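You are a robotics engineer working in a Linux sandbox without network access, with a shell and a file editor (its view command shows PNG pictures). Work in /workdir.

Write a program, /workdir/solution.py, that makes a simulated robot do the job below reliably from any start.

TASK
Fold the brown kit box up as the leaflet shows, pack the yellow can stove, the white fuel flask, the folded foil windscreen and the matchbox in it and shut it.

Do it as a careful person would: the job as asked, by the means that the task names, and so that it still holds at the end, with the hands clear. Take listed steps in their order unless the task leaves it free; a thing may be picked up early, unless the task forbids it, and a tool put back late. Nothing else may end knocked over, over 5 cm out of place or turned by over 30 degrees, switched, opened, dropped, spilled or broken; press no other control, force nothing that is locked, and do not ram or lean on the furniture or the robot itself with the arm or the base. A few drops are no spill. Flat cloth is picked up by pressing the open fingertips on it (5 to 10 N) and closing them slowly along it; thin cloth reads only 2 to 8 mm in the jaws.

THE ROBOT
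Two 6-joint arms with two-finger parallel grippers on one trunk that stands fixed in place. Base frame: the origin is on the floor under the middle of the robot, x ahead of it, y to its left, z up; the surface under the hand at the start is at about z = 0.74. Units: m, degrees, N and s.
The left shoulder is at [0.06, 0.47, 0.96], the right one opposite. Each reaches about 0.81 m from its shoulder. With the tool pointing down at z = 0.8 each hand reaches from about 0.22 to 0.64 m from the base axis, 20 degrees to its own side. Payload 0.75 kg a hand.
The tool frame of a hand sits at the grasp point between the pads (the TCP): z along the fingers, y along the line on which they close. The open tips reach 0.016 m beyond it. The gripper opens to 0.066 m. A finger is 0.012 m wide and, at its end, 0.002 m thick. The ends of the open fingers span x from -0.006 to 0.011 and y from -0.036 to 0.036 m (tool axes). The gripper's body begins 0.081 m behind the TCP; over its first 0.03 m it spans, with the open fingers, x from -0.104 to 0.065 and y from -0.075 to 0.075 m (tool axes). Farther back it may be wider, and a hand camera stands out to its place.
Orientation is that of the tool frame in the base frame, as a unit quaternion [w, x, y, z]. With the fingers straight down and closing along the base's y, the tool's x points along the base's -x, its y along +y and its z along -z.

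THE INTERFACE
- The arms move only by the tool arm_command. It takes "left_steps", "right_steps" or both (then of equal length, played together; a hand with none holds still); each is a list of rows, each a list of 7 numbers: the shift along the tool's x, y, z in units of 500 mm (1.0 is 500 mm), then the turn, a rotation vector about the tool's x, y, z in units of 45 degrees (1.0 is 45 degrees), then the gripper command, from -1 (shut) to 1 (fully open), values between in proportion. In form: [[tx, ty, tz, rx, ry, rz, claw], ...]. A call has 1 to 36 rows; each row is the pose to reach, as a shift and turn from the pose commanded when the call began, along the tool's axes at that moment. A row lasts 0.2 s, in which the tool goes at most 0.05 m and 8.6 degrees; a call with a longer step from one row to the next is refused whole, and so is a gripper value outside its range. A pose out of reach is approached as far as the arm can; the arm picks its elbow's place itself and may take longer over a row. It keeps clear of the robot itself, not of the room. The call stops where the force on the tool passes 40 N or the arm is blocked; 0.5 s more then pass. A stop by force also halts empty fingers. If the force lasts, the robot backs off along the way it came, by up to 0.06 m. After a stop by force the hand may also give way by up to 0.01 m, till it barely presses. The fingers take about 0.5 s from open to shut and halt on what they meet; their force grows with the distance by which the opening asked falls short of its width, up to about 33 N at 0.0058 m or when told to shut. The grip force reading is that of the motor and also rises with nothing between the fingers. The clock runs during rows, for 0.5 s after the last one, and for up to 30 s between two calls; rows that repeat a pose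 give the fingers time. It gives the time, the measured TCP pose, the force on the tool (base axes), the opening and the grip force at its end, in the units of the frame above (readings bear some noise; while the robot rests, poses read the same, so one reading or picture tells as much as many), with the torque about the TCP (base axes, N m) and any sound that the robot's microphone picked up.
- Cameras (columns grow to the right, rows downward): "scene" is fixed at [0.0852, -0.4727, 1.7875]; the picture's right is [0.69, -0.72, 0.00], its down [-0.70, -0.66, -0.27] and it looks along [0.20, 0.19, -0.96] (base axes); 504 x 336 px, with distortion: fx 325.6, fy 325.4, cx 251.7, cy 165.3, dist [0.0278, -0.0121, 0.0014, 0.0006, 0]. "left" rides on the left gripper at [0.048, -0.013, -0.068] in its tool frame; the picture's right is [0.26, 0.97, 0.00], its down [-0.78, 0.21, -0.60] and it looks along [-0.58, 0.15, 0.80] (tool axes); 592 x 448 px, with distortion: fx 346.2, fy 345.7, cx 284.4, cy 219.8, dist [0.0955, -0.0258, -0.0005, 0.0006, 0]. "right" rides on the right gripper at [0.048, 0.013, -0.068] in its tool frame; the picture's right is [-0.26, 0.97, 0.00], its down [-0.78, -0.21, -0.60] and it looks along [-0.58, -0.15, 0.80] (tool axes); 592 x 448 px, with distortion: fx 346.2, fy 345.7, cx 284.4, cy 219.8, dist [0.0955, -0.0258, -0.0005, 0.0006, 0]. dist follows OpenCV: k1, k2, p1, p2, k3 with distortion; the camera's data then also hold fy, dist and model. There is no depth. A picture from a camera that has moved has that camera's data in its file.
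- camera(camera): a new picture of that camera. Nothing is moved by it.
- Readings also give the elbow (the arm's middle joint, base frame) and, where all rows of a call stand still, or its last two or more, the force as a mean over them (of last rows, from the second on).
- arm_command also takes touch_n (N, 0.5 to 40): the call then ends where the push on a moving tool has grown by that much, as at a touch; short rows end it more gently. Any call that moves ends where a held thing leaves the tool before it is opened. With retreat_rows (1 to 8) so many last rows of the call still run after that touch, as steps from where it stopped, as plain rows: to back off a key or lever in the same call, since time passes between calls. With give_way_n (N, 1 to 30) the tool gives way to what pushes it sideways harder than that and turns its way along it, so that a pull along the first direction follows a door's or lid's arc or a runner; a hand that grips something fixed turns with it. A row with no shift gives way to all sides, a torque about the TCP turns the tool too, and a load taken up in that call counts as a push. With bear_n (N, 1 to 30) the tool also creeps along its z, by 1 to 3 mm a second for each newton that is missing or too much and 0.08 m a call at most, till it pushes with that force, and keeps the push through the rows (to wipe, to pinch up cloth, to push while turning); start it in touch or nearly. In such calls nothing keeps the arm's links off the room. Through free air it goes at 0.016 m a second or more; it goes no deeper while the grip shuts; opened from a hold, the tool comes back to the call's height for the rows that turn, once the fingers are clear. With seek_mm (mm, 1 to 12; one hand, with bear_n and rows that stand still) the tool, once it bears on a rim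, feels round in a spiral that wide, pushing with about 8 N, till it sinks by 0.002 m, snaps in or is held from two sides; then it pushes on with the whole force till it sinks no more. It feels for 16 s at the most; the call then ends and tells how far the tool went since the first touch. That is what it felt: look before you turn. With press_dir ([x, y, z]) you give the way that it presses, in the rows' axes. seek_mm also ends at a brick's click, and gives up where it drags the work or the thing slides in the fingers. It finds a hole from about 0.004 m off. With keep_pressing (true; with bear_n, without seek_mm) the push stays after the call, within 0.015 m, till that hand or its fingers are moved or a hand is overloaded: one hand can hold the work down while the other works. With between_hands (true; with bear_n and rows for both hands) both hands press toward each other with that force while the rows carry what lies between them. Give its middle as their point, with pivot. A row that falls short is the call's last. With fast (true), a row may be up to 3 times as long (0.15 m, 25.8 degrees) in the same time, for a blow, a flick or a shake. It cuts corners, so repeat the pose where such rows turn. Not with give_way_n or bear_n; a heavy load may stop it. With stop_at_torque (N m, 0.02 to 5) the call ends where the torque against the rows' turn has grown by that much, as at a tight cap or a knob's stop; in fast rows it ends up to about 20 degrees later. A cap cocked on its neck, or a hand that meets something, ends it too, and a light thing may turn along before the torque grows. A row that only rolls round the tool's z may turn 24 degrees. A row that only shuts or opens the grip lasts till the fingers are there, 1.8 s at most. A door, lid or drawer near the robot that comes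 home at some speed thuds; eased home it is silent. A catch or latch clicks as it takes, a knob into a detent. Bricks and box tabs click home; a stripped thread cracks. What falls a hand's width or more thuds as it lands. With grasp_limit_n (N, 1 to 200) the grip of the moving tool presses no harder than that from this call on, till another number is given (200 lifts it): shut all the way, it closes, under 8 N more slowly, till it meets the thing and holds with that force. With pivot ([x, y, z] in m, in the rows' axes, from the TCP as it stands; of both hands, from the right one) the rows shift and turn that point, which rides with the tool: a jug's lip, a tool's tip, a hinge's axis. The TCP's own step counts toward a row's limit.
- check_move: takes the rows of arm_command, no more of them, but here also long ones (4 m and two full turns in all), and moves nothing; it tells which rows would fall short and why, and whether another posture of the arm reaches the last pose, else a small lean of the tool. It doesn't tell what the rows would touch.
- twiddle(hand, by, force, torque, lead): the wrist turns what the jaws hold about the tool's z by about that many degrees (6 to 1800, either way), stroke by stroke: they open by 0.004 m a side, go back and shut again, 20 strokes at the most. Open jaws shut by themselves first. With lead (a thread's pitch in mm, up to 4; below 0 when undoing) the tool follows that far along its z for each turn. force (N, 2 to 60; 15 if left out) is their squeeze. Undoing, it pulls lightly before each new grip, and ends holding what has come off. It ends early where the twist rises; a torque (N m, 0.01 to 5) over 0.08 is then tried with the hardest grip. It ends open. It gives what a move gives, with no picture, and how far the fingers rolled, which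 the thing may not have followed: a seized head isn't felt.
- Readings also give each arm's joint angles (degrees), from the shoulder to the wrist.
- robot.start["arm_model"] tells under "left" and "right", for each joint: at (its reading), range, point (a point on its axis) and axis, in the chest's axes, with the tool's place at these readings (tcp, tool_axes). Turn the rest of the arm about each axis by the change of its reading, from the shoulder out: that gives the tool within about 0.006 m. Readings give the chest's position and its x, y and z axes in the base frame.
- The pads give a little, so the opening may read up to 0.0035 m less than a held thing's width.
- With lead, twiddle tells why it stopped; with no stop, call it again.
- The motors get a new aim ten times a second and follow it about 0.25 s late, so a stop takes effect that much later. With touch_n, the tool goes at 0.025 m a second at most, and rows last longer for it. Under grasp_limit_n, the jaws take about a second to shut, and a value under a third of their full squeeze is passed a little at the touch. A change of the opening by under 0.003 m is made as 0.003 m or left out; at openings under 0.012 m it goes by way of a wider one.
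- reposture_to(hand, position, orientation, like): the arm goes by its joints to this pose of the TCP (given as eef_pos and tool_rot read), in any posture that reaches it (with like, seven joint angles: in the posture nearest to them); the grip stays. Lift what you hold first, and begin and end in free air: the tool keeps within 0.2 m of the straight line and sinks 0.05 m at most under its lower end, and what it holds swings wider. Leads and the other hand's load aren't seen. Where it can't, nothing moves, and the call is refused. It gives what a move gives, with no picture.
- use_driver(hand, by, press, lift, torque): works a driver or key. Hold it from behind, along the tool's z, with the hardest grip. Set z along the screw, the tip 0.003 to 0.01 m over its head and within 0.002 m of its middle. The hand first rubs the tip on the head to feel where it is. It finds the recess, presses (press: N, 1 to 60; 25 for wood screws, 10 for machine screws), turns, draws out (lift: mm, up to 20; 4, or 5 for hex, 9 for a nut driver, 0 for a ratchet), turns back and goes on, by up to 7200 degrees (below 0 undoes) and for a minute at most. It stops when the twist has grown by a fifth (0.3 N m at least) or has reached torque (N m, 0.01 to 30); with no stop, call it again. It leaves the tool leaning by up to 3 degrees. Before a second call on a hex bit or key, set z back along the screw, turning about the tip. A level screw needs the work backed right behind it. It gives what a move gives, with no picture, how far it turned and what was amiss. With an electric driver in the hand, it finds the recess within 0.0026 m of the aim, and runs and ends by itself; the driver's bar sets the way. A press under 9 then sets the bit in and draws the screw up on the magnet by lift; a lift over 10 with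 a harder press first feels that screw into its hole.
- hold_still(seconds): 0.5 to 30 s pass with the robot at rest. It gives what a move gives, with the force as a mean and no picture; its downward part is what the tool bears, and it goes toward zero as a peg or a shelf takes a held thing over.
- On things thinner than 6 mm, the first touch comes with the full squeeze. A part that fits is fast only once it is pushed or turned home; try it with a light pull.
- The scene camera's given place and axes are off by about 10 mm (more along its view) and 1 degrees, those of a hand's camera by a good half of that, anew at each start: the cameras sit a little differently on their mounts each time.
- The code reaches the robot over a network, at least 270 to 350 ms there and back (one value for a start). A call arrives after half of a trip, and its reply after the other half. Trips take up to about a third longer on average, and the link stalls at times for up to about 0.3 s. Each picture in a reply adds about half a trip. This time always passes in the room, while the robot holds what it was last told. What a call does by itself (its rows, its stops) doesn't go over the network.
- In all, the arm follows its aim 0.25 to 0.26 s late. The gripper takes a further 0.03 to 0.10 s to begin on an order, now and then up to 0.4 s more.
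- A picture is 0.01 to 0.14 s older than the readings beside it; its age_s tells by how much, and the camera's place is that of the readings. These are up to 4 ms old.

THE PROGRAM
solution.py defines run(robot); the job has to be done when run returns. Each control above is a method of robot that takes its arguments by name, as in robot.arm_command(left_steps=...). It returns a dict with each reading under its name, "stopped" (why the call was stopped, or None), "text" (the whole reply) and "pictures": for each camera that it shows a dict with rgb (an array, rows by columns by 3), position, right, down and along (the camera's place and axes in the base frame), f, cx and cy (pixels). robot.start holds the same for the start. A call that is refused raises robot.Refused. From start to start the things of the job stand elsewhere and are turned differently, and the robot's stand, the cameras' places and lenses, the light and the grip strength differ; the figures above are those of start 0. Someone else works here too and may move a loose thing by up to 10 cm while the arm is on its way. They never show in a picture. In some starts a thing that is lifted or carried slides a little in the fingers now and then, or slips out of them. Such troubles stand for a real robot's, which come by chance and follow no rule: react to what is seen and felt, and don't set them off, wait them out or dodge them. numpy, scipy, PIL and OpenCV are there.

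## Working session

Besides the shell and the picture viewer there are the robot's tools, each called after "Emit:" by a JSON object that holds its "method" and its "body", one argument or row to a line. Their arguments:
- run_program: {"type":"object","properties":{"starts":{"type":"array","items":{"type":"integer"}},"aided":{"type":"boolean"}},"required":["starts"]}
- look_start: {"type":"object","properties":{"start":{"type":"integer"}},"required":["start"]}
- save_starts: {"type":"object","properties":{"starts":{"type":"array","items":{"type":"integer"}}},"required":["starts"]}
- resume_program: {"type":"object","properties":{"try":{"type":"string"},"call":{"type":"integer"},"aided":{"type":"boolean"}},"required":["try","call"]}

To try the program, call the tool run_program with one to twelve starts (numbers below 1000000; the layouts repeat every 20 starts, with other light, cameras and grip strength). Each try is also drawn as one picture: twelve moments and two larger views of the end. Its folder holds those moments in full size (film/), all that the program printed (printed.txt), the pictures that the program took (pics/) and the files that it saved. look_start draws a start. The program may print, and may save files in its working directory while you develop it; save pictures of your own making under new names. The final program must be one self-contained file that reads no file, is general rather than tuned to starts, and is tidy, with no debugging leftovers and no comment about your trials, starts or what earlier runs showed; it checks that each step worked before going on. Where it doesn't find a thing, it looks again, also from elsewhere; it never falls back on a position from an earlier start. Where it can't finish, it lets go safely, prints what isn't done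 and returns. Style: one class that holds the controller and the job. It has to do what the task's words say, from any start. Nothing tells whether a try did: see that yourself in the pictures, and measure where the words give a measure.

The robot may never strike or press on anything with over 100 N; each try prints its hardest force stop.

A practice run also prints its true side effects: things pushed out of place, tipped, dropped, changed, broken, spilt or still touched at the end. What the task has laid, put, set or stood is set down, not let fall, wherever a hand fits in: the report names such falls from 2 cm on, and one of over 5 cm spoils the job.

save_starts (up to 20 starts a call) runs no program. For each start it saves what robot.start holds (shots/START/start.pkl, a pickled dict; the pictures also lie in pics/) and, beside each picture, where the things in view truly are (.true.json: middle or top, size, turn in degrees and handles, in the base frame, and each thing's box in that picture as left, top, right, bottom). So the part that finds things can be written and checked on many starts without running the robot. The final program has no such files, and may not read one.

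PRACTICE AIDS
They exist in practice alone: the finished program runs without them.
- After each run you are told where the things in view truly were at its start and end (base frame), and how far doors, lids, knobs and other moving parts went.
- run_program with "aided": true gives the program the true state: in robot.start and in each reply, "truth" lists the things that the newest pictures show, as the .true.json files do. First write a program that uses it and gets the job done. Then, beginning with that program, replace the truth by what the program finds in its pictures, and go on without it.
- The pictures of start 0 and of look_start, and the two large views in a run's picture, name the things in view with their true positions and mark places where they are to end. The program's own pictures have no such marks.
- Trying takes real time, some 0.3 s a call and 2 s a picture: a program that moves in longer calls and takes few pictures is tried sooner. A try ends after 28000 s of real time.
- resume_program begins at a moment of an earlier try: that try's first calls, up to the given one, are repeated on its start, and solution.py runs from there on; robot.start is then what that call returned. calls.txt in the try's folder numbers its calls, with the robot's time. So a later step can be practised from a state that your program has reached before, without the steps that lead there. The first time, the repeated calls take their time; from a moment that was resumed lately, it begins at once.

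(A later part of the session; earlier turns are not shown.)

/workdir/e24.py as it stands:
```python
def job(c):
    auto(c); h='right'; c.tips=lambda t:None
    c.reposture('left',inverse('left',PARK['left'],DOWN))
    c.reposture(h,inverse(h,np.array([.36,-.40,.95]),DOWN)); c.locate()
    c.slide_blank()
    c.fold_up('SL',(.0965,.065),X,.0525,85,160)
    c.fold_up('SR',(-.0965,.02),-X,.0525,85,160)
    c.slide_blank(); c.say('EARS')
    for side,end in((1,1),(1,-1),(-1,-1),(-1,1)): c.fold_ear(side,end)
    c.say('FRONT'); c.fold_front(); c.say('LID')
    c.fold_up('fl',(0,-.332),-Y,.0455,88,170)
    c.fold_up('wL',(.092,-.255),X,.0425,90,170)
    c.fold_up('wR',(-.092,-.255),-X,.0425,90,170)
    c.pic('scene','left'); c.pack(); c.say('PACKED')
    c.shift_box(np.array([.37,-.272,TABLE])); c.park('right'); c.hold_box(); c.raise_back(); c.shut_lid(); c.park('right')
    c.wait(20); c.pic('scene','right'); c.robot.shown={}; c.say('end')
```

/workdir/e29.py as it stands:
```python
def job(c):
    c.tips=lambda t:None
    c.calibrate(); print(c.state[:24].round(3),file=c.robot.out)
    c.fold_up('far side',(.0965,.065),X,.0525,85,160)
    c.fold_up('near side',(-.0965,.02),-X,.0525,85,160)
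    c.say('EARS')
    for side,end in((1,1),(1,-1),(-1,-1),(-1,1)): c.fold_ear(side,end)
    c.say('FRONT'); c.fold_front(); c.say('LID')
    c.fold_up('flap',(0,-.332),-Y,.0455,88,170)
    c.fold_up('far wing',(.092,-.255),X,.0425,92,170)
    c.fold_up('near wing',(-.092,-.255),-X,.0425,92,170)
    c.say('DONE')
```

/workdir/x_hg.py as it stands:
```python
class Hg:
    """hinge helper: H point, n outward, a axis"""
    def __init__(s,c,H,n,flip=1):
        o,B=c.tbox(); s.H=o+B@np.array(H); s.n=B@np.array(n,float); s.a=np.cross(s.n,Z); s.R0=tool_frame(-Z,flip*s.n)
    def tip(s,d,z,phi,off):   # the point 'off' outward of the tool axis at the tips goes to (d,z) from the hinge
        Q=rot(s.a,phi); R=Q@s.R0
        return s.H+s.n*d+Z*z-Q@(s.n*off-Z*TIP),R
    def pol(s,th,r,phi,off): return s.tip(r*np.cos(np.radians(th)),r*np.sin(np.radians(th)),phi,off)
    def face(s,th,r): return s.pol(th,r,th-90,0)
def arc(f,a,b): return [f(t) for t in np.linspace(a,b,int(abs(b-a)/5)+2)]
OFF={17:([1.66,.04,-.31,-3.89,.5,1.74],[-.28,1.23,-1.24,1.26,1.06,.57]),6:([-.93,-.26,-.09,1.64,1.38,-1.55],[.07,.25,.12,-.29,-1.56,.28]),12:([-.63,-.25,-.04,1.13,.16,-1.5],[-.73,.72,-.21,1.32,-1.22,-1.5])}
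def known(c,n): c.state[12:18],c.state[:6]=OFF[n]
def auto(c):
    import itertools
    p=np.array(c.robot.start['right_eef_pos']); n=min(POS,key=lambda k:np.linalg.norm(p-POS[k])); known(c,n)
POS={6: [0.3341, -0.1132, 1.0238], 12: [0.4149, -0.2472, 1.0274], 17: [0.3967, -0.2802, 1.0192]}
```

View /workdir/v/a.png

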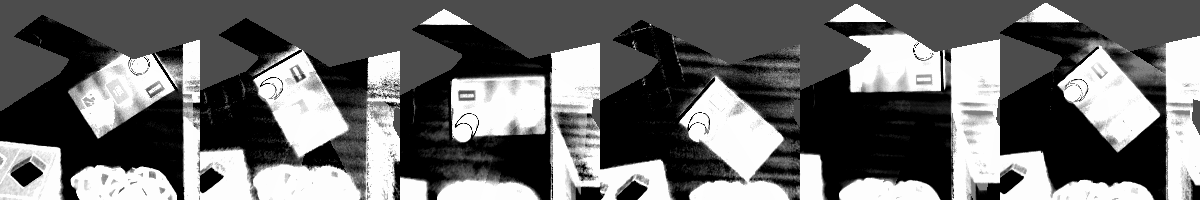

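```bash
cd /workdir && wc -l src/*.py x_hg.py e29.py e24.py hv.py && cat src/p0_head.py src/p0b_sight.py
```

```text
   68 src/d_log.py
  111 src/p0_head.py
  185 src/p0b_sight.py
  198 src/p1_motion.py
  298 src/p2_vision.py
   54 src/p3_goods.py
  210 src/p4_fold.py
  115 src/p5_front.py
  139 src/p6_pack.py
  107 src/p7_lid.py
   16 x_hg.py
   12 e29.py
   16 e24.py
   23 hv.py
 1552 total
"""Fold a roll-end mailer box, pack four goods in it and shut it."""
import re

import cv2
import numpy as np
from scipy.ndimage import gaussian_filter1d
from scipy.spatial.transform import Rotation

# ---- arms: waist, shoulder, elbow, forearm roll, wrist pitch, tool roll (degrees)
HANDS = ('left', 'right')
SHOULDER = {'left': np.array([.06, .47, .96]), 'right': np.array([.06, -.47, .96])}
MIRROR = {'left': np.array([-1, 1, 1, -1, 1, -1]), 'right': np.ones(6)}
UPPER, FORE, HAND = np.hypot(.06, .3), .3, .1998
BEND = np.degrees(np.arctan2(.06, .3))
Q_LOW = np.array([-170, -95, 24, -168, -100, -168])
Q_HIGH = np.array([170, 67, 172, 168, 122, 168])
FRICTION = np.array([.2, .52, .5, .14, .15, .3])     # how far each joint trails its command
STIFFNESS = np.array([1.4, 4.5, 4., .4, .8, .3])     # N m per degree
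OPEN, TIP = .066, .0165
TABLE, CARD = .74, .003
BOARD = (.17, .28, .009)
WORK_PLACE = np.array([.415, -.385, TABLE])
MEETING_PLACE = np.array([.374, -.279, TABLE])       # where both hands reach the box
MAX_TILT, PIN, GRIP, DRAG = 42, 23, 10, .00025
CARRY = TABLE + .105
FORK = .055                                          # where along the front wall the right hand works
PARK = {'left': np.array([.33, .30, .96]), 'right': np.array([.36, -.47, .96])}
# length, width and height of each good, and the force to grip it with
GOODS = {'stove': ((.058, .058, .045), 10), 'flask': ((.086, .046, .024), 8),
         'windscreen': ((.095, .04, .018), 4), 'matchbox': ((.053, .036, .017), 4)}
BERTHS = {'stove': (-.05, -.038), 'flask': (.036, -.04), 'windscreen': (.032, .04), 'matchbox': (-.054, .04)}
DOWN = np.diag([-1., 1., -1.])
X, Y, Z = np.eye(3)


def rot(axis, degrees):
    c, s = np.cos(np.radians(degrees)), np.sin(np.radians(degrees))
    x, y, z = axis
    k = np.array([[0, -z, y], [z, 0, -x], [-y, x, 0]])
    return np.eye(3) + s * k + (1 - c) * k @ k


def from_rotvec(v):
    return Rotation.from_rotvec(v).as_matrix()


def to_rotvec(m):
    return Rotation.from_matrix(m).as_rotvec()


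def unit(v):
    return np.asarray(v, float) / np.linalg.norm(v)


def tool_frame(along, closing):
    """Tool axes from the direction of the fingers and the line on which they close."""
    z = unit(along)
    y = unit(closing - z * np.dot(closing, z))
    return np.array([np.cross(y, z), y, z]).T


def links(hand, q):
    """Tool pose, and a point and the axis of each joint."""
    a = rot(Z, q[0])
    elbow = SHOULDER[hand] + a @ rot(Y, q[1]) @ [.06, 0, .3]
    b = a @ rot(Y, q[1] + q[2] - 90)
    wrist = elbow + b[:, 0] * FORE
    c = b @ rot(X, q[3]) @ rot(Y, q[4])
    axes = c @ rot(X, q[5]) @ rot(Y, 90)
    return (wrist + axes[:, 2] * HAND, axes,
            np.array([SHOULDER[hand], SHOULDER[hand], elbow, wrist, wrist, wrist]),
            np.array([a[:, 2], a[:, 1], a[:, 1], b[:, 0], c[:, 1], c[:, 0]]))


def forward(hand, q):
    return links(hand, q)[:2]


def inverse(hand, p, axes, near=None):
    """Joint angles for a tool pose; a pose beyond reach shows as a straight elbow."""
    w = p - axes[:, 2] * HAND - SHOULDER[hand]
    d = np.clip(np.linalg.norm(w), .02, UPPER + FORE - 1e-5)
    waist = np.degrees(np.arctan2(w[1], w[0]))
    inner = np.degrees(np.arccos((UPPER ** 2 + FORE ** 2 - d * d) / (2 * UPPER * FORE)))
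    lift = np.degrees(np.arccos((UPPER ** 2 + d * d - FORE ** 2) / (2 * UPPER * d)))
    shoulder = 90 - np.degrees(np.arctan2(w[2], np.hypot(w[0], w[1]))) - lift - BEND
    elbow = 180 - inner + BEND
    m = (rot(Z, waist) @ rot(Y, shoulder + elbow - 90)).T @ axes @ rot(Y, -90)
    wrist = np.degrees([np.arctan2(m[1, 0], -m[2, 0]), np.arccos(np.clip(m[0, 0], -1, 1)),
                        np.arctan2(m[0, 1], m[0, 2])])
    if near is not None:
        both = np.array([wrist, wrist * [1, -1, 1] + [180, 0, 180]])
        both = (both - near[3:] + 180) % 360 - 180 + near[3:]
        wrist = both[np.abs(both - near[3:]).sum(1).argmin()]
    return np.array([waist, shoulder, elbow, *wrist])


def joint_margin(q):
    return np.minimum(q - Q_LOW, Q_HIGH - q).min(-1)


def gravity_sag(hand, q):
    """How far the joints hang below their command."""
    _, axes, points, joint_axes = links(hand, q)
    masses = [((points[1] + points[2]) / 2, .8, 1), ((points[2] + points[3]) / 2, .9, 2),
              (points[3] + axes[:, 2] * .09, .9, 5)]
    torque = np.array([sum(joint_axes[j] @ np.cross(c - points[j], -9.8 * m * Z)
                           for c, m, last in masses if j <= last) for j in range(6)])
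    return torque * [0, .08, .15, .7, .25, 0]




# ---- the box: x across it, y toward its front wall
def mirrored(outline, signs=(-1, 1)):
    return [(x * signs[0], y * signs[1]) for x, y in outline[::-1]]


def whole(half):
    return half + mirrored(half)


SIDE = [(.0965, -.0935), (.149, -.0935), (.149, .0935), (.0965, .0935)]
EAR = [(.147, .0935), (.147, .131), (.136, .1512), (.1, .1512), (.1, .0935)]
WING = [(.092, -.327), (.1345, -.3095), (.1345, -.204), (.128, -.188), (.118, -.173), (.106, -.1615), (.092, -.155)]
SLOT = [(.035, .0876), (.035, .0924), (.0716, .0924), (.0716, .0876)]
# each panel's parent, and its outline on the flat blank, anticlockwise from one end of its crease to the other
PANELS = {
    'floor': (None, whole([(.0965, -.0965), (.0965, .0965)])),
    'far side': ('floor', SIDE),
    'near side': ('floor', mirrored(SIDE)),
    'far front ear': ('far side', EAR),
    'far back ear': ('far side', mirrored(EAR, (1, -1))),
    'near front ear': ('near side', mirrored(EAR)),
    'near back ear': ('near side', mirrored(mirrored(EAR, (1, -1)))),
    'front wall': ('floor', whole([(.097, .0965), (.097, .1495)])),
    'wall top': ('front wall', whole([(.097, .1495), (.0925, .156)])),
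    'inner wall': ('wall top', whole([(.0925, .156), (.0895, .206), (.069, .206), (.067, .2088), (.039, .2088),
                                      (.037, .206)])),
    'back wall': ('floor', whole([(-.097, -.0965), (-.097, -.1495)])),
    'lid': ('back wall', whole([(-.092, -.1495), (-.092, -.332)])),
    'far wing': ('lid', WING),
    'near wing': ('lid', mirrored(WING)),
    'flap': ('lid', whole([(-.086, -.332), (-.0755, -.3775)]))}
NAMES = list(PANELS)
OUTLINES = [np.pad(outline, ((0, 0), (0, 1))) for _, outline in PANELS.values()]
# the outline of an open finger as the hand's camera sees it, in tool axes
FINGER = np.array([[-.0133, .0333, -.0348], [-.0015, .0327, .0151], [.008, .0337, .0167], [.0177, .0521, -.0293]])

# ---- what is estimated from pictures: for each hand its joint offsets and how its camera sits,
# the play in the pose of one picture, the box's place (x, y, yaw) and the angle of each panel to its parent
ARM = {'left': slice(0, 12), 'right': slice(12, 24)}
PLAY, PLACE, FOLDS = slice(24, 30), slice(30, 33), slice(33, 48)
ARM_SPREAD = np.array([1.5, 1, 1, 2.5, 2, 2, .005, .005, .005, .6, .6, .6])
PLAY_SPREAD = np.array([.0006, .0006, .0006, .1, .1, .1])


def family(name):
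    """The numbers of a panel and of all that hang on it."""
    return [NAMES.index(name)] + [i for child in NAMES if PANELS[child][0] == name for i in family(child)]


def half_planes(outline):
    """Eight rows (a, b, c) such that ax + by + c tells how far outside the outline's hull a point is."""
    hull = cv2.convexHull(np.float32(outline[:, :2]))[:, 0].astype(float)
    normals = np.array([unit([y, -x]) for x, y in np.roll(hull, -1, 0) - hull])
    return np.resize(np.c_[normals, -(normals * hull).sum(1)], (8, 3))


HULLS = np.array([half_planes(outline) for outline in OUTLINES])


def blank_marks(spacing=.005):
    """Points along the blank's cut edges and creases: panel, place, direction, and whether on a crease."""
    marks = []
    slots = [(0, np.pad(slot, ((0, 0), (0, 1)))) for slot in (SLOT, mirrored(SLOT))]
    for panel, outline in list(enumerate(OUTLINES))[1:] + slots:
        for i, (a, b) in enumerate(zip(np.roll(outline, 1, 0), outline)):
            crease, along = panel > 0 and i == 0, unit(b - a)
            n = int(np.linalg.norm(b - a) / spacing / (1 + crease) - .2)
            for p in a + (b - a) * (np.arange(n)[:, None] + .5) / max(n, 1):
                beyond = p + np.cross(along, Z) * .0005 + Z
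                if crease and NAMES[panel] not in ('wall top', 'inner wall') or panel == 0 \
                        or (HULLS @ beyond).max(1).min() > 0 or NAMES[panel] == 'inner wall' and not crease:
                    marks.append((panel, p, along, crease))
    return [np.array(column) for column in zip(*marks)]


MARK_PANEL, MARK_PLACE, MARK_ALONG, MARK_CREASE = blank_marks()


def panel_frames(state):
    """For each panel the turn and the shift that bring it from the flat blank to where it is."""
    x, y, yaw = state[PLACE]
    turns, shifts = [rot(Z, yaw)], [np.array([x, y, TABLE + CARD / 2])]
    for name, outline, angle in zip(NAMES[1:], OUTLINES[1:], state[FOLDS][1:]):
        parent = NAMES.index(PANELS[name][0])
        turns.append(turns[parent] @ rot(unit(outline[0] - outline[-1]), angle))
        shifts.append(shifts[parent] + (turns[parent] - turns[-1]) @ outline[0])
    return np.array(turns), np.array(shifts)


def hidden(points, owners, frames, eye):
    """Which points have a panel other than their own between them and the eye."""
    turns, shifts = frames
    start = (points - shifts[:, None]) @ turns
    ray = unit_rows(eye - points) @ turns
    distance = -start[..., 2] / np.where(np.abs(ray[..., 2]) < 1e-6, 1e-6, ray[..., 2])
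    hit = start + ray * distance[..., None] + Z
    return (((hit @ HULLS.transpose(0, 2, 1)).max(2) < .001) & (distance > .003)
            & (np.arange(len(turns))[:, None] != owners)).any(0)


def unit_rows(rows):
    return rows / np.maximum(np.linalg.norm(rows, axis=-1, keepdims=True), 1e-9)


def project(picture, camera, points):
    """Pixels of points; those out of the lens's field land far outside the picture."""
    eye, axes = camera
    x, y, z = np.moveaxis((points - eye) @ axes, -1, 0)
    x, y = x / np.maximum(z, 1e-4), y / np.maximum(z, 1e-4)
    k1, k2, p1, p2, _ = picture['dist']
    r2 = np.minimum(x * x + y * y, 2)
    radial = 1 + k1 * r2 + k2 * r2 * r2
    u = picture['f'] * (x * radial + 2 * p1 * x * y + p2 * (r2 + 2 * x * x)) + picture['cx']
    v = picture['fy'] * (y * radial + p1 * (r2 + 2 * y * y) + 2 * p2 * x * y) + picture['cy']
    return np.stack([u, v], -1).clip(-1e4, 1e4)


def sample(image, pixels):
    flat = np.float32(pixels).reshape(len(pixels), -1, 2)
    return cv2.remap(image, flat, None, cv2.INTER_LINEAR).reshape(pixels.shape[:-1] + image.shape[2:])


def tones(rgb):
    """Brightness, redness and yellowness, as logarithms, so that shade leaves the last two alone."""
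    r, g, b = np.moveaxis(np.log(cv2.GaussianBlur(np.float32(rgb), (0, 0), .6) + 6), -1, 0)
    return np.dstack([.3 * r + .5 * g + .2 * b, r - g, g - b])


def edge_peaks(picture, pixels, normals, kinds, widths, reach):
    """Along each normal, the places that look like the expected edge: a step (kind 0), the dark band of
    a cut (1) or a crease (2). Returns their offsets and weights, and where the picture is not covered."""
    offsets = np.arange(-reach - 8, reach + 9)
    line = pixels[:, None] + offsets[:, None] * normals[:, None]
    strip = line[:, :, None] + np.arange(-3, 4, 1.5)[:, None] * (normals[:, ::-1] * [1, -1])[:, None, None]
    profile = sample(picture['tones'], strip).mean(2)
    slope = gaussian_filter1d(profile, 1.1, axis=1, order=1) - .8 * gaussian_filter1d(profile, 3.5, axis=1, order=1)
    step = np.linalg.norm(slope * [1, 2.5, 1], axis=2)
    light = gaussian_filter1d(profile[..., 0], .9, axis=1)
    aside = np.round(widths / 2 + 2).clip(2, 7).astype(int)[:, None]
    flanks = [np.take_along_axis(light, (np.arange(len(offsets)) + s * aside).clip(0, len(offsets) - 1), 1) for s in (-1, 1)]
    valley = np.minimum(*flanks) - light
    strength = np.choose(kinds[:, None], [step / .012, np.maximum(valley / .05, step / .06), valley / .025])[:, 7:-7]
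    free = sample(picture['free'], line[:, 8:-8]) > .99
    before, here, after = strength[:, :-2], strength[:, 1:-1].clip(0), strength[:, 2:]
    peak = (here > before) & (here >= after) & free
    where = offsets[8:-8] + np.where(peak, .5 * (after - before) / np.maximum(2 * here - before - after, 1e-6), 0)
    return where, peak * here ** 3 / (1 + here ** 3), free


def edge_odds(where, weight, free, shift, blur):
    """For each peak, how much it speaks for an edge at that shift, against the clutter along its normal."""
    clutter = (weight.sum(1, keepdims=True) + .8) / (free.sum(1, keepdims=True) + 40)
    return .7 * weight * np.exp(-.5 * ((where - shift[:, None]) / blur) ** 2) / (2.5 * blur * clutter)


# ---- the goods and their board: the coloured parts of each (colour, outline, lowest and highest point), the top last
def oblong(x0, x1, half_width):
    return np.array([[x, y, 0] for x in (x0, x1) for y in (-half_width, half_width)])


def disc(radius):
    return np.array([rot(Z, angle) @ X * radius for angle in range(0, 360, 18)])


LOOKS = {'stove': [('yellow', disc(.028), .003, .036), ('pale', disc(.024), .045, .045)],
         'flask': [('red', oblong(.025, .043, .009), .006, .019), ('pale', oblong(-.042, .025, .021), .005, .023)],
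         'windscreen': [('pale', oblong(-.046, .046, .018), .006, .018), ('green', oblong(-.002, .002, .018), .018, .018)],
         'matchbox': [('red', oblong(-.0265, .0265, .018), .015, .017), ('cream', oblong(-.022, .022, .0145), .017, .017)],
         'board': [('dull', oblong(-BOARD[0] / 2, BOARD[0] / 2, BOARD[1] / 2), BOARD[2], BOARD[2])]}


def colour_map(colour, light, red, yellow):
    """How much each pixel is of that colour, from how much lighter it is than the table and how much
    redder and yellower than the card."""
    def ramp(values, none, full):
        return np.clip((values - none) / (full - none), 0, 1)

    return {'pale': lambda: ramp(red + yellow, -.26, -.38) * ramp(yellow, -.6, -.45) * ramp(red, -.45, -.35),
            'red': lambda: ramp(red, .15, .5),
            'cream': lambda: ramp(red, .3, .05),
            'yellow': lambda: ramp(yellow, .4, .9),
            'green': lambda: ramp(red - yellow, -.05, -.3) * ramp(red, -.2, -.3),
            'dull': lambda: np.maximum(ramp(yellow + .2 * light, -.1, -.18), ramp(red + yellow, .3, .6))}[colour]()
```

```bash
cd /workdir && cat src/p1_motion.py
```

```text
class Trouble(Exception):
    """A step did not work."""


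class KitBoxPacker:
    def __init__(self, robot):
        self.robot = robot
        self.reply = robot.start
        self.random = np.random.default_rng(0)
        self.state, self.spread = np.zeros(FOLDS.stop), np.zeros((FOLDS.stop, FOLDS.stop))
        self.state[PLACE] = *WORK_PLACE[:2], 0
        self.mount, self.fingers_seen = {}, set()
        self.command, self.target, self.lag, self.trim, self.push, self.opening = {}, {}, {}, {}, {}, {}
        self.clicks = 0
        self.adrift = set(HANDS)                         # hands whose commanded pose is known only roughly
        for hand in HANDS:
            self.resync(hand)
            self.opening[hand] = OPEN
            (p, axes), picture = self.read_pose(hand), robot.start['pictures'][hand]
            turn = Rotation.from_matrix(np.array([picture['right'], picture['down'], picture['along']]).T).as_matrix()
            self.mount[hand] = (picture['position'] - p) @ axes, axes.T @ turn
            self.doubt(ARM[hand], ARM_SPREAD)

    @property
    def offset(self):
        """The true joint angles less their readings."""
        return {hand: self.state[ARM[hand]][:6] for hand in HANDS}

    @property
    def origin(self):
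        return np.array([*self.state[PLACE][:2], TABLE])

    @property
    def axes(self):
        return rot(Z, self.state[PLACE][2])

    # ------------------------------------------------------------------ motion
    def read_pose(self, hand):
        w, x, y, z = self.reply[hand + '_tool_rot']
        return np.array(self.reply[hand + '_eef_pos']), Rotation.from_quat([x, y, z, w]).as_matrix()

    def read_joints(self, hand):
        coarse = np.delete(self.reply[hand + '_joint angles'], 2) * MIRROR[hand]
        return inverse(hand, self.read_pose(hand)[0], forward(hand, coarse)[1], coarse)

    def pose(self, hand):
        """Where the tool truly is."""
        return forward(hand, self.read_joints(hand) + self.offset[hand])

    def aim(self, hand):
        """Where the tool was last sent."""
        return forward(hand, self.target[hand] + self.offset[hand])

    def resync(self, hand):
        self.command[hand] = self.read_pose(hand)
        self.target[hand] = self.read_joints(hand)
        self.lag[hand], self.trim[hand], self.push[hand] = np.zeros(6), np.zeros(6), np.zeros(3)

    def recover(self, hands):
        """After a stop the robot holds the hands about where they are."""
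        for hand in hands:
            self.resync(hand)
            self.adrift.add(hand)

    def reposture(self, hand, q):
        """Go to a posture by the robot's own joint move, which also fixes the commanded pose."""
        p, axes = forward(hand, q)
        x, y, z, w = Rotation.from_matrix(axes).as_quat()
        self.reply = self.robot.reposture_to(hand=hand, position=list(p), orientation=[w, x, y, z],
                                             like=list(np.insert(q * MIRROR[hand], 2, 0)))
        self.resync(hand)
        self.command[hand] = p, axes
        self.adrift.discard(hand)

    def line(self, hand, way, step, turn):
        """Rows (joints, opening, push) through the poses of way; None keeps a value."""
        (p0, r0), q = self.aim(hand), self.target[hand] + self.offset[hand]
        opening, push0, rows = self.opening[hand], self.push[hand], []
        for point in way:
            p, r, wide, push = (*point, None, None, None)[:4]
            p, r = p0 if p is None else np.asarray(p, float), r0 if r is None else r
            opening = opening if wide is None else wide
            push = push0 if push is None else np.asarray(push, float)
            v = to_rotvec(r0.T @ r)
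            n = int(max(np.linalg.norm(p - p0) / step, np.degrees(np.linalg.norm(v)) / turn,
                        np.linalg.norm(push - push0) / 4)) + 1
            for s in np.arange(1, n + 1) / n:
                q = inverse(hand, p0 + s * (p - p0), r0 @ from_rotvec(s * v), q)
                rows.append((q - self.offset[hand], opening, push0 + s * (push - push0)))
            p0, r0, push0 = p, r, push
        return rows

    def commanded(self, hand, q, push):
        """The pose to command so that the joints come to rest at q and the tips push as asked."""
        self.lag[hand] = np.clip(self.lag[hand] + 4 * (q - self.target[hand]), -FRICTION, FRICTION)
        self.target[hand], self.push[hand] = q, push
        p, axes, points, joint_axes = links(hand, q)
        torque = (joint_axes * np.cross(p + axes[:, 2] * TIP - points, push)).sum(1)
        return forward(hand, q + self.lag[hand] + self.trim[hand] - gravity_sag(hand, q) + torque / STIFFNESS)

    def play(self, rows, carrying=False, **options):
        """Send rows (a list for each hand); returns why the robot stopped early, or None.
        Card that slips in the fingers is no reason to stop, unless something is being carried."""
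        count = max(map(len, rows.values()))
        queue = {}
        for hand, own in rows.items():
            if min(joint_margin(q) for q, _, _ in own) < -4:
                raise Trouble(f'a move is beyond the reach of the {hand} arm')
            own = own + own[-1:] * (count - len(own))
            queue[hand] = [(*self.commanded(hand, q, push), wide) for q, wide, push in own]
        queue = self.subdivide(queue)
        while next(iter(queue.values())):
            steps = {}
            for hand, poses in queue.items():
                p0, r0 = self.command[hand]
                steps[hand] = [[*(r0.T @ (p - p0) / .5), *np.degrees(to_rotvec(r0.T @ r)) / 45,
                                float(np.clip(2 * wide / OPEN - 1, -1, 1))] for p, r, wide in poses[:36]]
            n = min(next((i for i, row in enumerate(own) if np.linalg.norm(row[3:6]) > 3.6), 36)
                    for own in steps.values())
            self.note(self.robot.arm_command(**{h + '_steps': own[:n] for h, own in steps.items()}, **options))
            stopped = self.reply['stopped']
            slipped = stopped and not carrying and re.search(r'row (\d+).*left the tool', stopped)
            n = int(slipped[1]) if slipped else n
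            for hand, poses in queue.items():
                *self.command[hand], self.opening[hand] = poses[:n][-1]
                del poses[:n]
            if slipped:
                left = 1 + len(next(iter(queue.values())))
                for hand in HANDS:
                    queue[hand] = ([(*self.command[hand], self.opening[hand])] * left + queue.get(hand, []))[-left:]
                    self.command[hand] = self.read_pose(hand)
                    self.adrift.add(hand)
                queue = self.subdivide(queue)
            elif stopped or any('out of reach' in key for key in self.reply):
                self.recover(HANDS if stopped else queue)
                return stopped or 'out of reach'
        return None

    def subdivide(self, queue):
        """Split the rows that are longer than the robot takes."""
        out = {hand: [] for hand in queue}
        before = {hand: self.command[hand] for hand in queue}
        for row in zip(*queue.values()):
            steps = {hand: (p - before[hand][0], to_rotvec(before[hand][1].T @ r), wide)
                     for hand, (p, r, wide) in zip(queue, row)}
            n = 1 + int(max(max(np.linalg.norm(d) / .048, np.linalg.norm(v) / .146) for d, v, _ in steps.values()))
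            for hand, (d, v, wide) in steps.items():
                p0, r0 = before[hand]
                out[hand] += [(p0 + d * s, r0 @ from_rotvec(v * s), wide) for s in np.arange(1, n + 1) / n]
                before[hand] = out[hand][-1][:2]
        return out

    def move(self, hand, *way, step=.02, turn=6, rest=0, **options):
        rows = self.line(hand, way, step, turn)
        return self.play({hand: rows + rows[-1:] * rest}, **options)

    def swing(self, hand, p, axes, opening=None):
        """Go to a pose along a straight line in joint space."""
        q0, q1 = self.target[hand], inverse(hand, np.asarray(p, float), axes) - self.offset[hand]
        p0 = forward(hand, q0)[0]
        n = 1 + int(max(np.abs(q1 - q0).max() / 7, np.linalg.norm(p - p0) / .04))
        wide = self.opening[hand] if opening is None else opening
        stopped = self.play({hand: [(q0 + (q1 - q0) * s, wide, np.zeros(3)) for s in np.arange(1, n + 1) / n]})
        if hand in self.adrift:
            self.reposture(hand, q1)
        return stopped

    def rise(self, hand, height=CARRY):
        p = self.aim(hand)[0]
        if p[2] < height - .01:
            self.move(hand, ([*p[:2], height],), step=.025)

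    def park(self, hand):
        if np.linalg.norm(self.aim(hand)[0] - PARK[hand]) > .02:
            self.rise(hand)
            self.swing(hand, PARK[hand], DOWN, OPEN)

    def settle(self, hand, tolerance=.001, tries=3):
        """In free air, work off what the tool is left off its aim by the joints' friction."""
        for _ in range(tries):
            miss = self.target[hand] - self.read_joints(hand)
            if np.linalg.norm(self.aim(hand)[0] - self.pose(hand)[0]) < tolerance:
                break
            off = np.abs(miss) > .04
            turned = off & (miss * self.lag[hand] < 0)
            self.trim[hand] += np.where(off & ~turned, miss, 0)
            self.lag[hand] = np.where(off, np.sign(miss) * FRICTION, self.lag[hand])
            self.move(hand, (None,), rest=1)

    def wait(self, seconds):
        self.note(self.robot.hold_still(seconds=seconds))
        if self.reply['stopped']:
            self.recover(HANDS)
        return self.reply['stopped']

    def note(self, reply):
        self.reply = reply
        self.clicks += str(reply.get('heard')).count('click')
```

```bash
cd /workdir && cat src/p2_vision.py
```

```text
    # ------------------------------------------------------------------ seeing the box
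    def camera(self, picture, state):
        """Where the camera truly is, and its axes."""
        if 'hand' not in picture:
            return picture['camera']
        arm, play = state[ARM[picture['hand']]], state[PLAY]
        p, axes = forward(picture['hand'], picture['joints'] + arm[:6])
        place, turn = self.mount[picture['hand']]
        return p + axes @ (place + arm[6:9]) + play[:3], from_rotvec(np.radians(play[3:])) @ axes @ from_rotvec(np.radians(arm[9:])) @ turn

    def finger_pixels(self, picture, state, points):
        """Pixels of points that are given in tool axes."""
        arm = state[ARM[picture['hand']]]
        place, turn = self.mount[picture['hand']]
        return project(picture, (place + arm[6:9], from_rotvec(np.radians(arm[9:])) @ turn), points)

    def develop(self, picture, name):
        """Add to a picture its tones, the joints at which it was taken and what the fingers leave free of it."""
        axes = Rotation.from_matrix(np.array([picture['right'], picture['down'], picture['along']]).T).as_matrix()
        picture = dict(picture, tones=tones(picture['rgb']), camera=(np.array(picture['position']), axes))
        if name in HANDS:
            place, turn = self.mount[name]
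            axes = axes @ turn.T
            picture.update(hand=name, joints=inverse(name, picture['position'] - axes @ place, axes, self.read_joints(name)))
        self.mask_fingers(picture, name in self.fingers_seen)
        return picture

    def mask_fingers(self, picture, fingers):
        free = np.pad(np.ones(np.array(picture['rgb'].shape[:2]) - 6, np.float32), 3)
        for side in (1, -1) if fingers else ():
            a, b, c, d = self.finger_pixels(picture, self.state, FINGER * [1, side, 1])
            outline = np.int32([b + 9 * (a - b), b, c, c + 9 * (d - c)])
            cv2.fillPoly(free, [outline], 0)
            cv2.polylines(free, [outline], True, 0, 13)
        picture['free'] = free

    def box_edges(self, picture, state, skip, reach):
        """The edges that the box shows in this state: a function that gives their pixels in any state,
        and their normals, kinds, widths and panels."""
        frames, camera = panel_frames(state), self.camera(picture, state)
        turns, angle = frames[0][MARK_PANEL], state[FOLDS][MARK_PANEL]
        points = (turns @ MARK_PLACE[..., None])[..., 0] + frames[1][MARK_PANEL]
        distance = np.linalg.norm(camera[0] - points, axis=1)
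        view = ((camera[0] - points)[:, None] @ turns)[:, 0] / distance[:, None]
        out = np.cross(MARK_ALONG, Z)
        facing, above = (view * out).sum(1), view[:, 2]
        width = np.where(MARK_CREASE, 1.6 * np.abs(above), facing) / np.hypot(facing, above) * CARD * picture['f'] / distance
        kind = np.where(MARK_CREASE, 2 * (angle < 35), width > .8).astype(int)
        local = MARK_PLACE + np.outer(np.sign(above) * (kind != 1), Z * CARD / 2)
        local -= out * (MARK_CREASE * CARD / 2 * np.tan(np.radians(angle.clip(0, 120) / 2)))[:, None]
        points = (turns @ local[..., None])[..., 0] + frames[1][MARK_PANEL]
        pixels = project(picture, camera, points)
        along = project(picture, camera, points + (turns @ MARK_ALONG[..., None])[..., 0] * .001) - pixels
        size = np.array(picture['rgb'].shape[1::-1])
        use = ((np.abs(pixels - size / 2) < size / 2 + reach).all(1) & ~np.isin(MARK_PANEL, skip)
               & (np.linalg.norm(along, axis=1) > .25) & (~MARK_CREASE | (above > .1)))
        use[use] = ~hidden(points[use], MARK_PANEL[use], frames, camera[0])
        local, panel = local[use], MARK_PANEL[use]

        def pixels_in(state):
            turns, shifts = panel_frames(state)
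            return project(picture, self.camera(picture, state), (turns[panel] @ local[..., None])[..., 0] + shifts[panel])

        return pixels_in, unit_rows(along[use])[:, ::-1] * [1, -1], kind[use], width[use], panel

    def finger_edges(self, picture, state):
        """As box_edges, for the ends of the fingers."""
        a, b, c, d = FINGER
        ends = [(a, b, np.linspace(.6, .96, 16)), (b, c, np.linspace(.2, .8, 12)), (c, d, np.linspace(.04, .4, 16))]
        points, along = [np.array([v * [1, side, 1] for side in (1, -1) for v in column]) for column in
                         zip(*[(p + (q - p) * s, q - p) for p, q, shares in ends for s in shares])]
        along = self.finger_pixels(picture, state, points + along * .01) - self.finger_pixels(picture, state, points)
        outward = unit_rows(along)[:, ::-1] * [1, -1] * np.sign(points[:, 1:2])
        none = np.zeros(len(points), int)
        return lambda s, shift=0: self.finger_pixels(picture, s, points - shift), outward, none, none, none

    def fit(self, picture, edges, state, reach):
        """Move the state so that the edges fall on those of the picture, up to reach pixels away.
        Returns the state, its covariance and, for each edge point, how well it is borne out (nan if covered)."""
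        pixels_in, normals, kinds, widths, _ = edges
        prior, spread = self.state, self.spread
        if len(normals) < 10:
            return state.copy(), spread, np.full(len(normals), np.nan)
        pixels, sigma = pixels_in(state), np.sqrt(np.diag(spread))
        slopes = np.array([((pixels_in(state + nudge * 1e-3) - pixels) * normals).sum(1) * 1e3 / s if s else np.zeros(len(pixels))
                           for nudge, s in zip(np.diag(sigma), sigma)]).T
        values, vectors = np.linalg.eigh(spread / np.outer(sigma + 1e-12, sigma + 1e-12))
        root = sigma[:, None] * vectors * np.sqrt(values.clip(0))
        effect, base = slopes @ root, slopes @ (prior - state)
        where, weight, free = edge_peaks(picture, pixels, normals, kinds, widths, reach)
        rows = np.arange(len(pixels))
        gram = effect.T @ effect / len(pixels)
        guess = np.linalg.solve(np.eye(len(gram)) + gram * 400, -effect.T @ base / len(pixels) * 400)
        if reach > 8:
            crowd = guess[None]
            for blur in np.geomspace(reach / 2.5, 1.5, 8):
                clutter = (weight.sum(1, keepdims=True) + .8) / (free.sum(1, keepdims=True) + 40)
                odds = np.where(free, np.log(.3 + .7 * gaussian_filter1d(weight, max(blur / 2.5, 1), axis=1) / clutter), 0)
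                odds = np.pad(odds, ((0, 0), (1, 1)))
                scatter = np.linalg.cholesky(np.linalg.inv(np.eye(len(guess)) + 6 * gram / blur ** 2))
                crowd = np.vstack([crowd, crowd[self.random.integers(len(crowd), size=1200)]
                                   + self.random.normal(size=(1200, len(guess))) @ scatter.T * .8])
                index = (crowd @ effect.T + base + reach + 1.5).clip(0, 2 * reach + 2).astype(int)
                crowd = crowd[np.argsort((crowd ** 2).sum(1) / 2 - .2 * odds[rows, index].sum(1))[:20]]
            guess = crowd[0]
        for blur in np.geomspace(3, .8, 8):
            odds = edge_odds(where, weight, free, base + effect @ guess, blur)
            share = odds / (odds.sum(1, keepdims=True) + .3)
            trust = .2 / blur ** 2
            information = np.eye(len(guess)) + effect.T @ (effect * share.sum(1)[:, None]) * trust
            guess = np.linalg.solve(information, effect.T @ (share * (where - base[:, None])).sum(1) * trust)
        index = (base + effect @ guess + reach + .5).clip(0, 2 * reach).astype(int)
        return (prior + root @ guess, root @ np.linalg.inv(information) @ root.T,
                np.where(free[rows, index], share.sum(1), np.nan))

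    def scan(self, picture, state, name, skip):
        """The angle of a panel at which the picture fits best."""
        i, scores = FOLDS.start + NAMES.index(name), {}
        sigma = np.sqrt(self.spread[i, i])
        for angle in np.arange(max(state[i] - 3 * sigma, 0), min(state[i] + 3 * sigma, 155), 2.5):
            trial = state.copy()
            trial[i] = angle
            pixels_in, normals, kinds, widths, _ = self.box_edges(picture, trial, skip, 0)
            where, weight, free = edge_peaks(picture, pixels_in(trial), normals, kinds, widths, 4)
            odds = edge_odds(where, weight, free, np.zeros(len(where)), 1.5).sum(1)
            scores[angle] = .2 * np.log(.3 + odds)[free[:, 4]].sum() - ((angle - state[i]) / sigma) ** 2 / 2
        return max(scores, key=scores.get)

    def doubt(self, part, sigma):
        """Make part of the state less certain by sigma."""
        index = np.arange(len(self.state))[part]
        self.spread[index, index] += np.square(sigma)

    def forget(self, part, value, sigma):
        self.state[part] = value
        self.spread[part], self.spread[:, part] = 0, 0
        self.doubt(part, sigma)

    def see_fingers(self, picture):
        """Learn from the fingertips how the camera sits."""
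        pixels_in, outward = self.finger_edges(picture, self.state)[:2]
        shifts = np.mgrid[-10:11, -10:11, -10:11].reshape(3, -1).T * .0018
        pixels = pixels_in(self.state, shifts[:, None])[:, ::3]
        outside, inside = [sample(picture['tones'], pixels + outward[::3] * away) for away in (6, -6)]
        state = self.state.copy()
        state[ARM[picture['hand']]][6:9] += shifts[np.tanh((outside - inside) @ [2, 2, 2]).sum(1).argmax()]
        for reach in (8, 5):
            state, spread, support = self.fit(picture, self.finger_edges(picture, state), state, reach)
        if np.nanmean(support) > .6:
            self.state, self.spread = state, spread
            self.fingers_seen.add(picture['hand'])
            self.mask_fingers(picture, True)

    def track(self, picture, state=None, reaches=(24, 10)):
        """Update the state by a picture; returns whether the picture bears the box out."""
        self.forget(PLAY, 0, PLAY_SPREAD)
        vague = self.vague()
        state = self.state if state is None else state
        for reach in reaches:
            edges = self.box_edges(picture, state, sum(map(family, vague), []), reach)
            state = self.fit(picture, edges, state, reach)[0]
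        for i, name in enumerate(vague):
            state[FOLDS][NAMES.index(name)] = self.scan(picture, state, name, sum(map(family, vague[i + 1:]), []))
        for reach in (6, 4):
            edges = self.box_edges(picture, state, [], 0)
            state, spread, support = self.fit(picture, edges, state, reach)
        self.support = support; self.edges = edges; self.trial = state
        seen = ~np.isnan(support)
        if seen.sum() < 40 or support[seen].mean() < .55:
            return False
        self.state, self.spread = state, spread
        for name in vague:
            own = support[seen & np.isin(edges[4], family(name)) & (edges[2] < 2)]
            if own.sum() < max(6, .5 * len(own)):
                self.unsettle(name)
        return True

    def vague(self):
        return [name for name, variance in zip(NAMES, np.diag(self.spread)[FOLDS]) if variance > 100]

    def unsettle(self, *names, sigma=35):
        """These panels may stand at any angle now."""
        for name in names:
            self.forget(FOLDS.start + NAMES.index(name), self.angle(name), sigma)

    def angle(self, name):
        return self.state[FOLDS][NAMES.index(name)]

    def top_view(self, picture, corner, shape, cell, height):
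        """The picture's tones on a level plane (rows along x), and where they are known."""
        grid = np.dstack([*np.mgrid[:shape[0], :shape[1]] * cell, np.zeros(shape)]) + [*corner, height]
        pixels = project(picture, self.camera(picture, self.state), grid)
        return sample(picture['tones'], pixels), sample(picture['free'], pixels) > .99

    def find_box(self, picture, cell=.004):
        """Search the table for the box's shape in the card's redness; returns the state that has it there."""
        corner = np.array([.05, -.9])
        view, known = self.top_view(picture, corner, (170, 270), cell, TABLE + CARD)
        red = view[..., 1] - np.median(view[40:130, ..., 1][known[40:130]])
        known = np.float32(cv2.erode(np.uint8(known & (np.abs(red) < .13)), np.ones((3, 3))))
        red = (red - cv2.GaussianBlur(red * known, (0, 0), 12) / (cv2.GaussianBlur(known, (0, 0), 12) + 1e-6)) * known
        eye, state, best = self.camera(picture, self.state)[0], self.state.copy(), []
        for yaw in range(-60, 61, 2):
            state[PLACE.start + 2], shape = yaw, np.zeros((221, 221), np.float32)
            for outline, turn, shift in zip(OUTLINES, *panel_frames(state)):
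                rays = outline @ turn.T + shift - eye
                shadow = (eye + rays * (TABLE + CARD - eye[2]) / rays[:, 2:])[:, :2] - state[PLACE][:2]
                cv2.fillPoly(shape, [np.int32((shadow[:, ::-1] / cell + 110) * 16)], 1, shift=4)
            kernel = cv2.GaussianBlur(shape, (0, 0), 1.5) - cv2.GaussianBlur(shape, (0, 0), 8)
            score = cv2.filter2D(red.clip(-.04, .04), -1, kernel, borderType=cv2.BORDER_CONSTANT)[40:140, 70:220]
            best.append((score.max(), *(np.unravel_index(score.argmax(), score.shape) + np.array([40, 70])) * cell + corner, yaw))
        state[PLACE] = max(best)[1:]
        return state

    def view_pose(self, hand, point, distance, bearing=0, lean=0):
        """The tool pose from which the camera sees the point just short of the fingertips."""
        axes, place = rot(Z, bearing) @ rot(Y, -lean) @ DOWN, self.mount[hand][0]
        return point - axes @ (place + unit([-.4, -9 * place[1], .91]) * distance), axes

    def can_view(self, hand, *view):
        p, axes = self.view_pose(hand, *view)
        q = inverse(hand, p, axes)
        return joint_margin(q) > 6 and q[4] > 15 and p[0] > .24 and p[1] > -.72

    def snap(self, name):
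        if name in HANDS and self.reply[name + '_width'] < OPEN - .002:
            self.move(name, (None, None, OPEN), rest=3)
        return self.develop(self.robot.camera(camera=name)['pictures'][name], name)

    def look(self, hand, *view):
        self.rise(hand)
        self.swing(hand, *self.view_pose(hand, *view), OPEN)
        return self.snap(hand)

    def follow(self, picture, search=False):
        """Track the box in a picture, or else search the picture for it, as it may have been moved."""
        if not search and self.track(picture):
            return True
        before = self.state.copy(), self.spread.copy()
        self.doubt(PLACE, [.05, .05, 20])
        if self.track(picture, self.find_box(picture), (40, 24, 10)):
            return True
        self.state, self.spread = before
        return False

    def locate(self, focus=(0, 0), distance=.3):
        """Look at the box till its place and all its angles are known."""
        self.doubt(PLACE, [.006, .006, 2])
        sigma = np.where(self.state[FOLDS] > 8, 3, .7) * (np.arange(len(NAMES)) > 0)
        self.doubt(FOLDS, sigma * (np.diag(self.spread)[FOLDS] < 3 * sigma ** 2))
        found = False
        for farther, bearing in ((0, 0), (0, 70), (0, -70), (.1, 30), (.1, -30)):
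            view = self.at(*focus, 0), distance + farther, bearing
            if self.can_view('right', *view):
                found = self.follow(self.look('right', *view)) or found
                if found and not self.vague():
                    return
        if not found:
            self.state[PLACE] = self.find_box(self.snap('scene'))[PLACE]
            if not self.follow(self.look('right', self.at(0, -.05, 0), .42), search=True):
                raise Trouble('the box is not to be seen')
        self.unsettle(*self.vague(), sigma=8)

    def calibrate(self):
        """Find the flat blank, and learn from views of it how far the joints and the cameras are off."""
        self.park('left')
        self.park('right')
        self.forget(PLACE, self.find_box(self.snap('scene'))[PLACE], [.025, .025, 2.5])
        for point in (self.at(.03, -.06, 0), WORK_PLACE, WORK_PLACE + Y * .15, WORK_PLACE - Y * .15):
            picture = self.look('right', np.maximum(point, [.4, -1, 0]), .45)
            self.see_fingers(picture)
            if self.follow(picture, search=True):
                break
        else:
            raise Trouble('the box is not to be seen')
        for spot, *view in (((0, 0), .3, 0, 0), ((0, .08), .24, 70, 0), ((0, .05), .28, 100, 20), ((0, 0), .26, 135, -15),
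                            ((0, .1), .2, -40, -10), ((0, -.1), .28, -100, 20), ((0, -.27), .24, -70, 0), ((0, -.25), .28, 0, -20)):
            if self.can_view('right', self.at(*spot, 0), *view):
                self.follow(self.look('right', self.at(*spot, 0), *view))
        self.park('right')
        self.calibrate_left(((0, .4), (-35, .3), (35, .3), (0, .2)))
        self.park('left')

    def calibrate_left(self, views):
        """Look at the front of the box with the left hand: from each bearing, as nearly from that distance as it can."""
        point = self.at(0, .1, 0)
        x, y, _ = point - SHOULDER['left']
        for aside, nearest in views:
            options = [(point, distance, np.degrees(np.arctan2(y, x)) + aside, lean)
                       for distance in np.arange(nearest, .6, .04) for lean in (0, 10, 20, 30)]
            view = next((view for view in options if self.can_view('left', *view)), None)
            if view:
                picture = self.look('left', *view)
                if 'left' not in self.fingers_seen:
                    self.see_fingers(picture)
                if not self.track(picture):
                    self.track(picture, self.find_box(picture), (40, 24, 10))
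```

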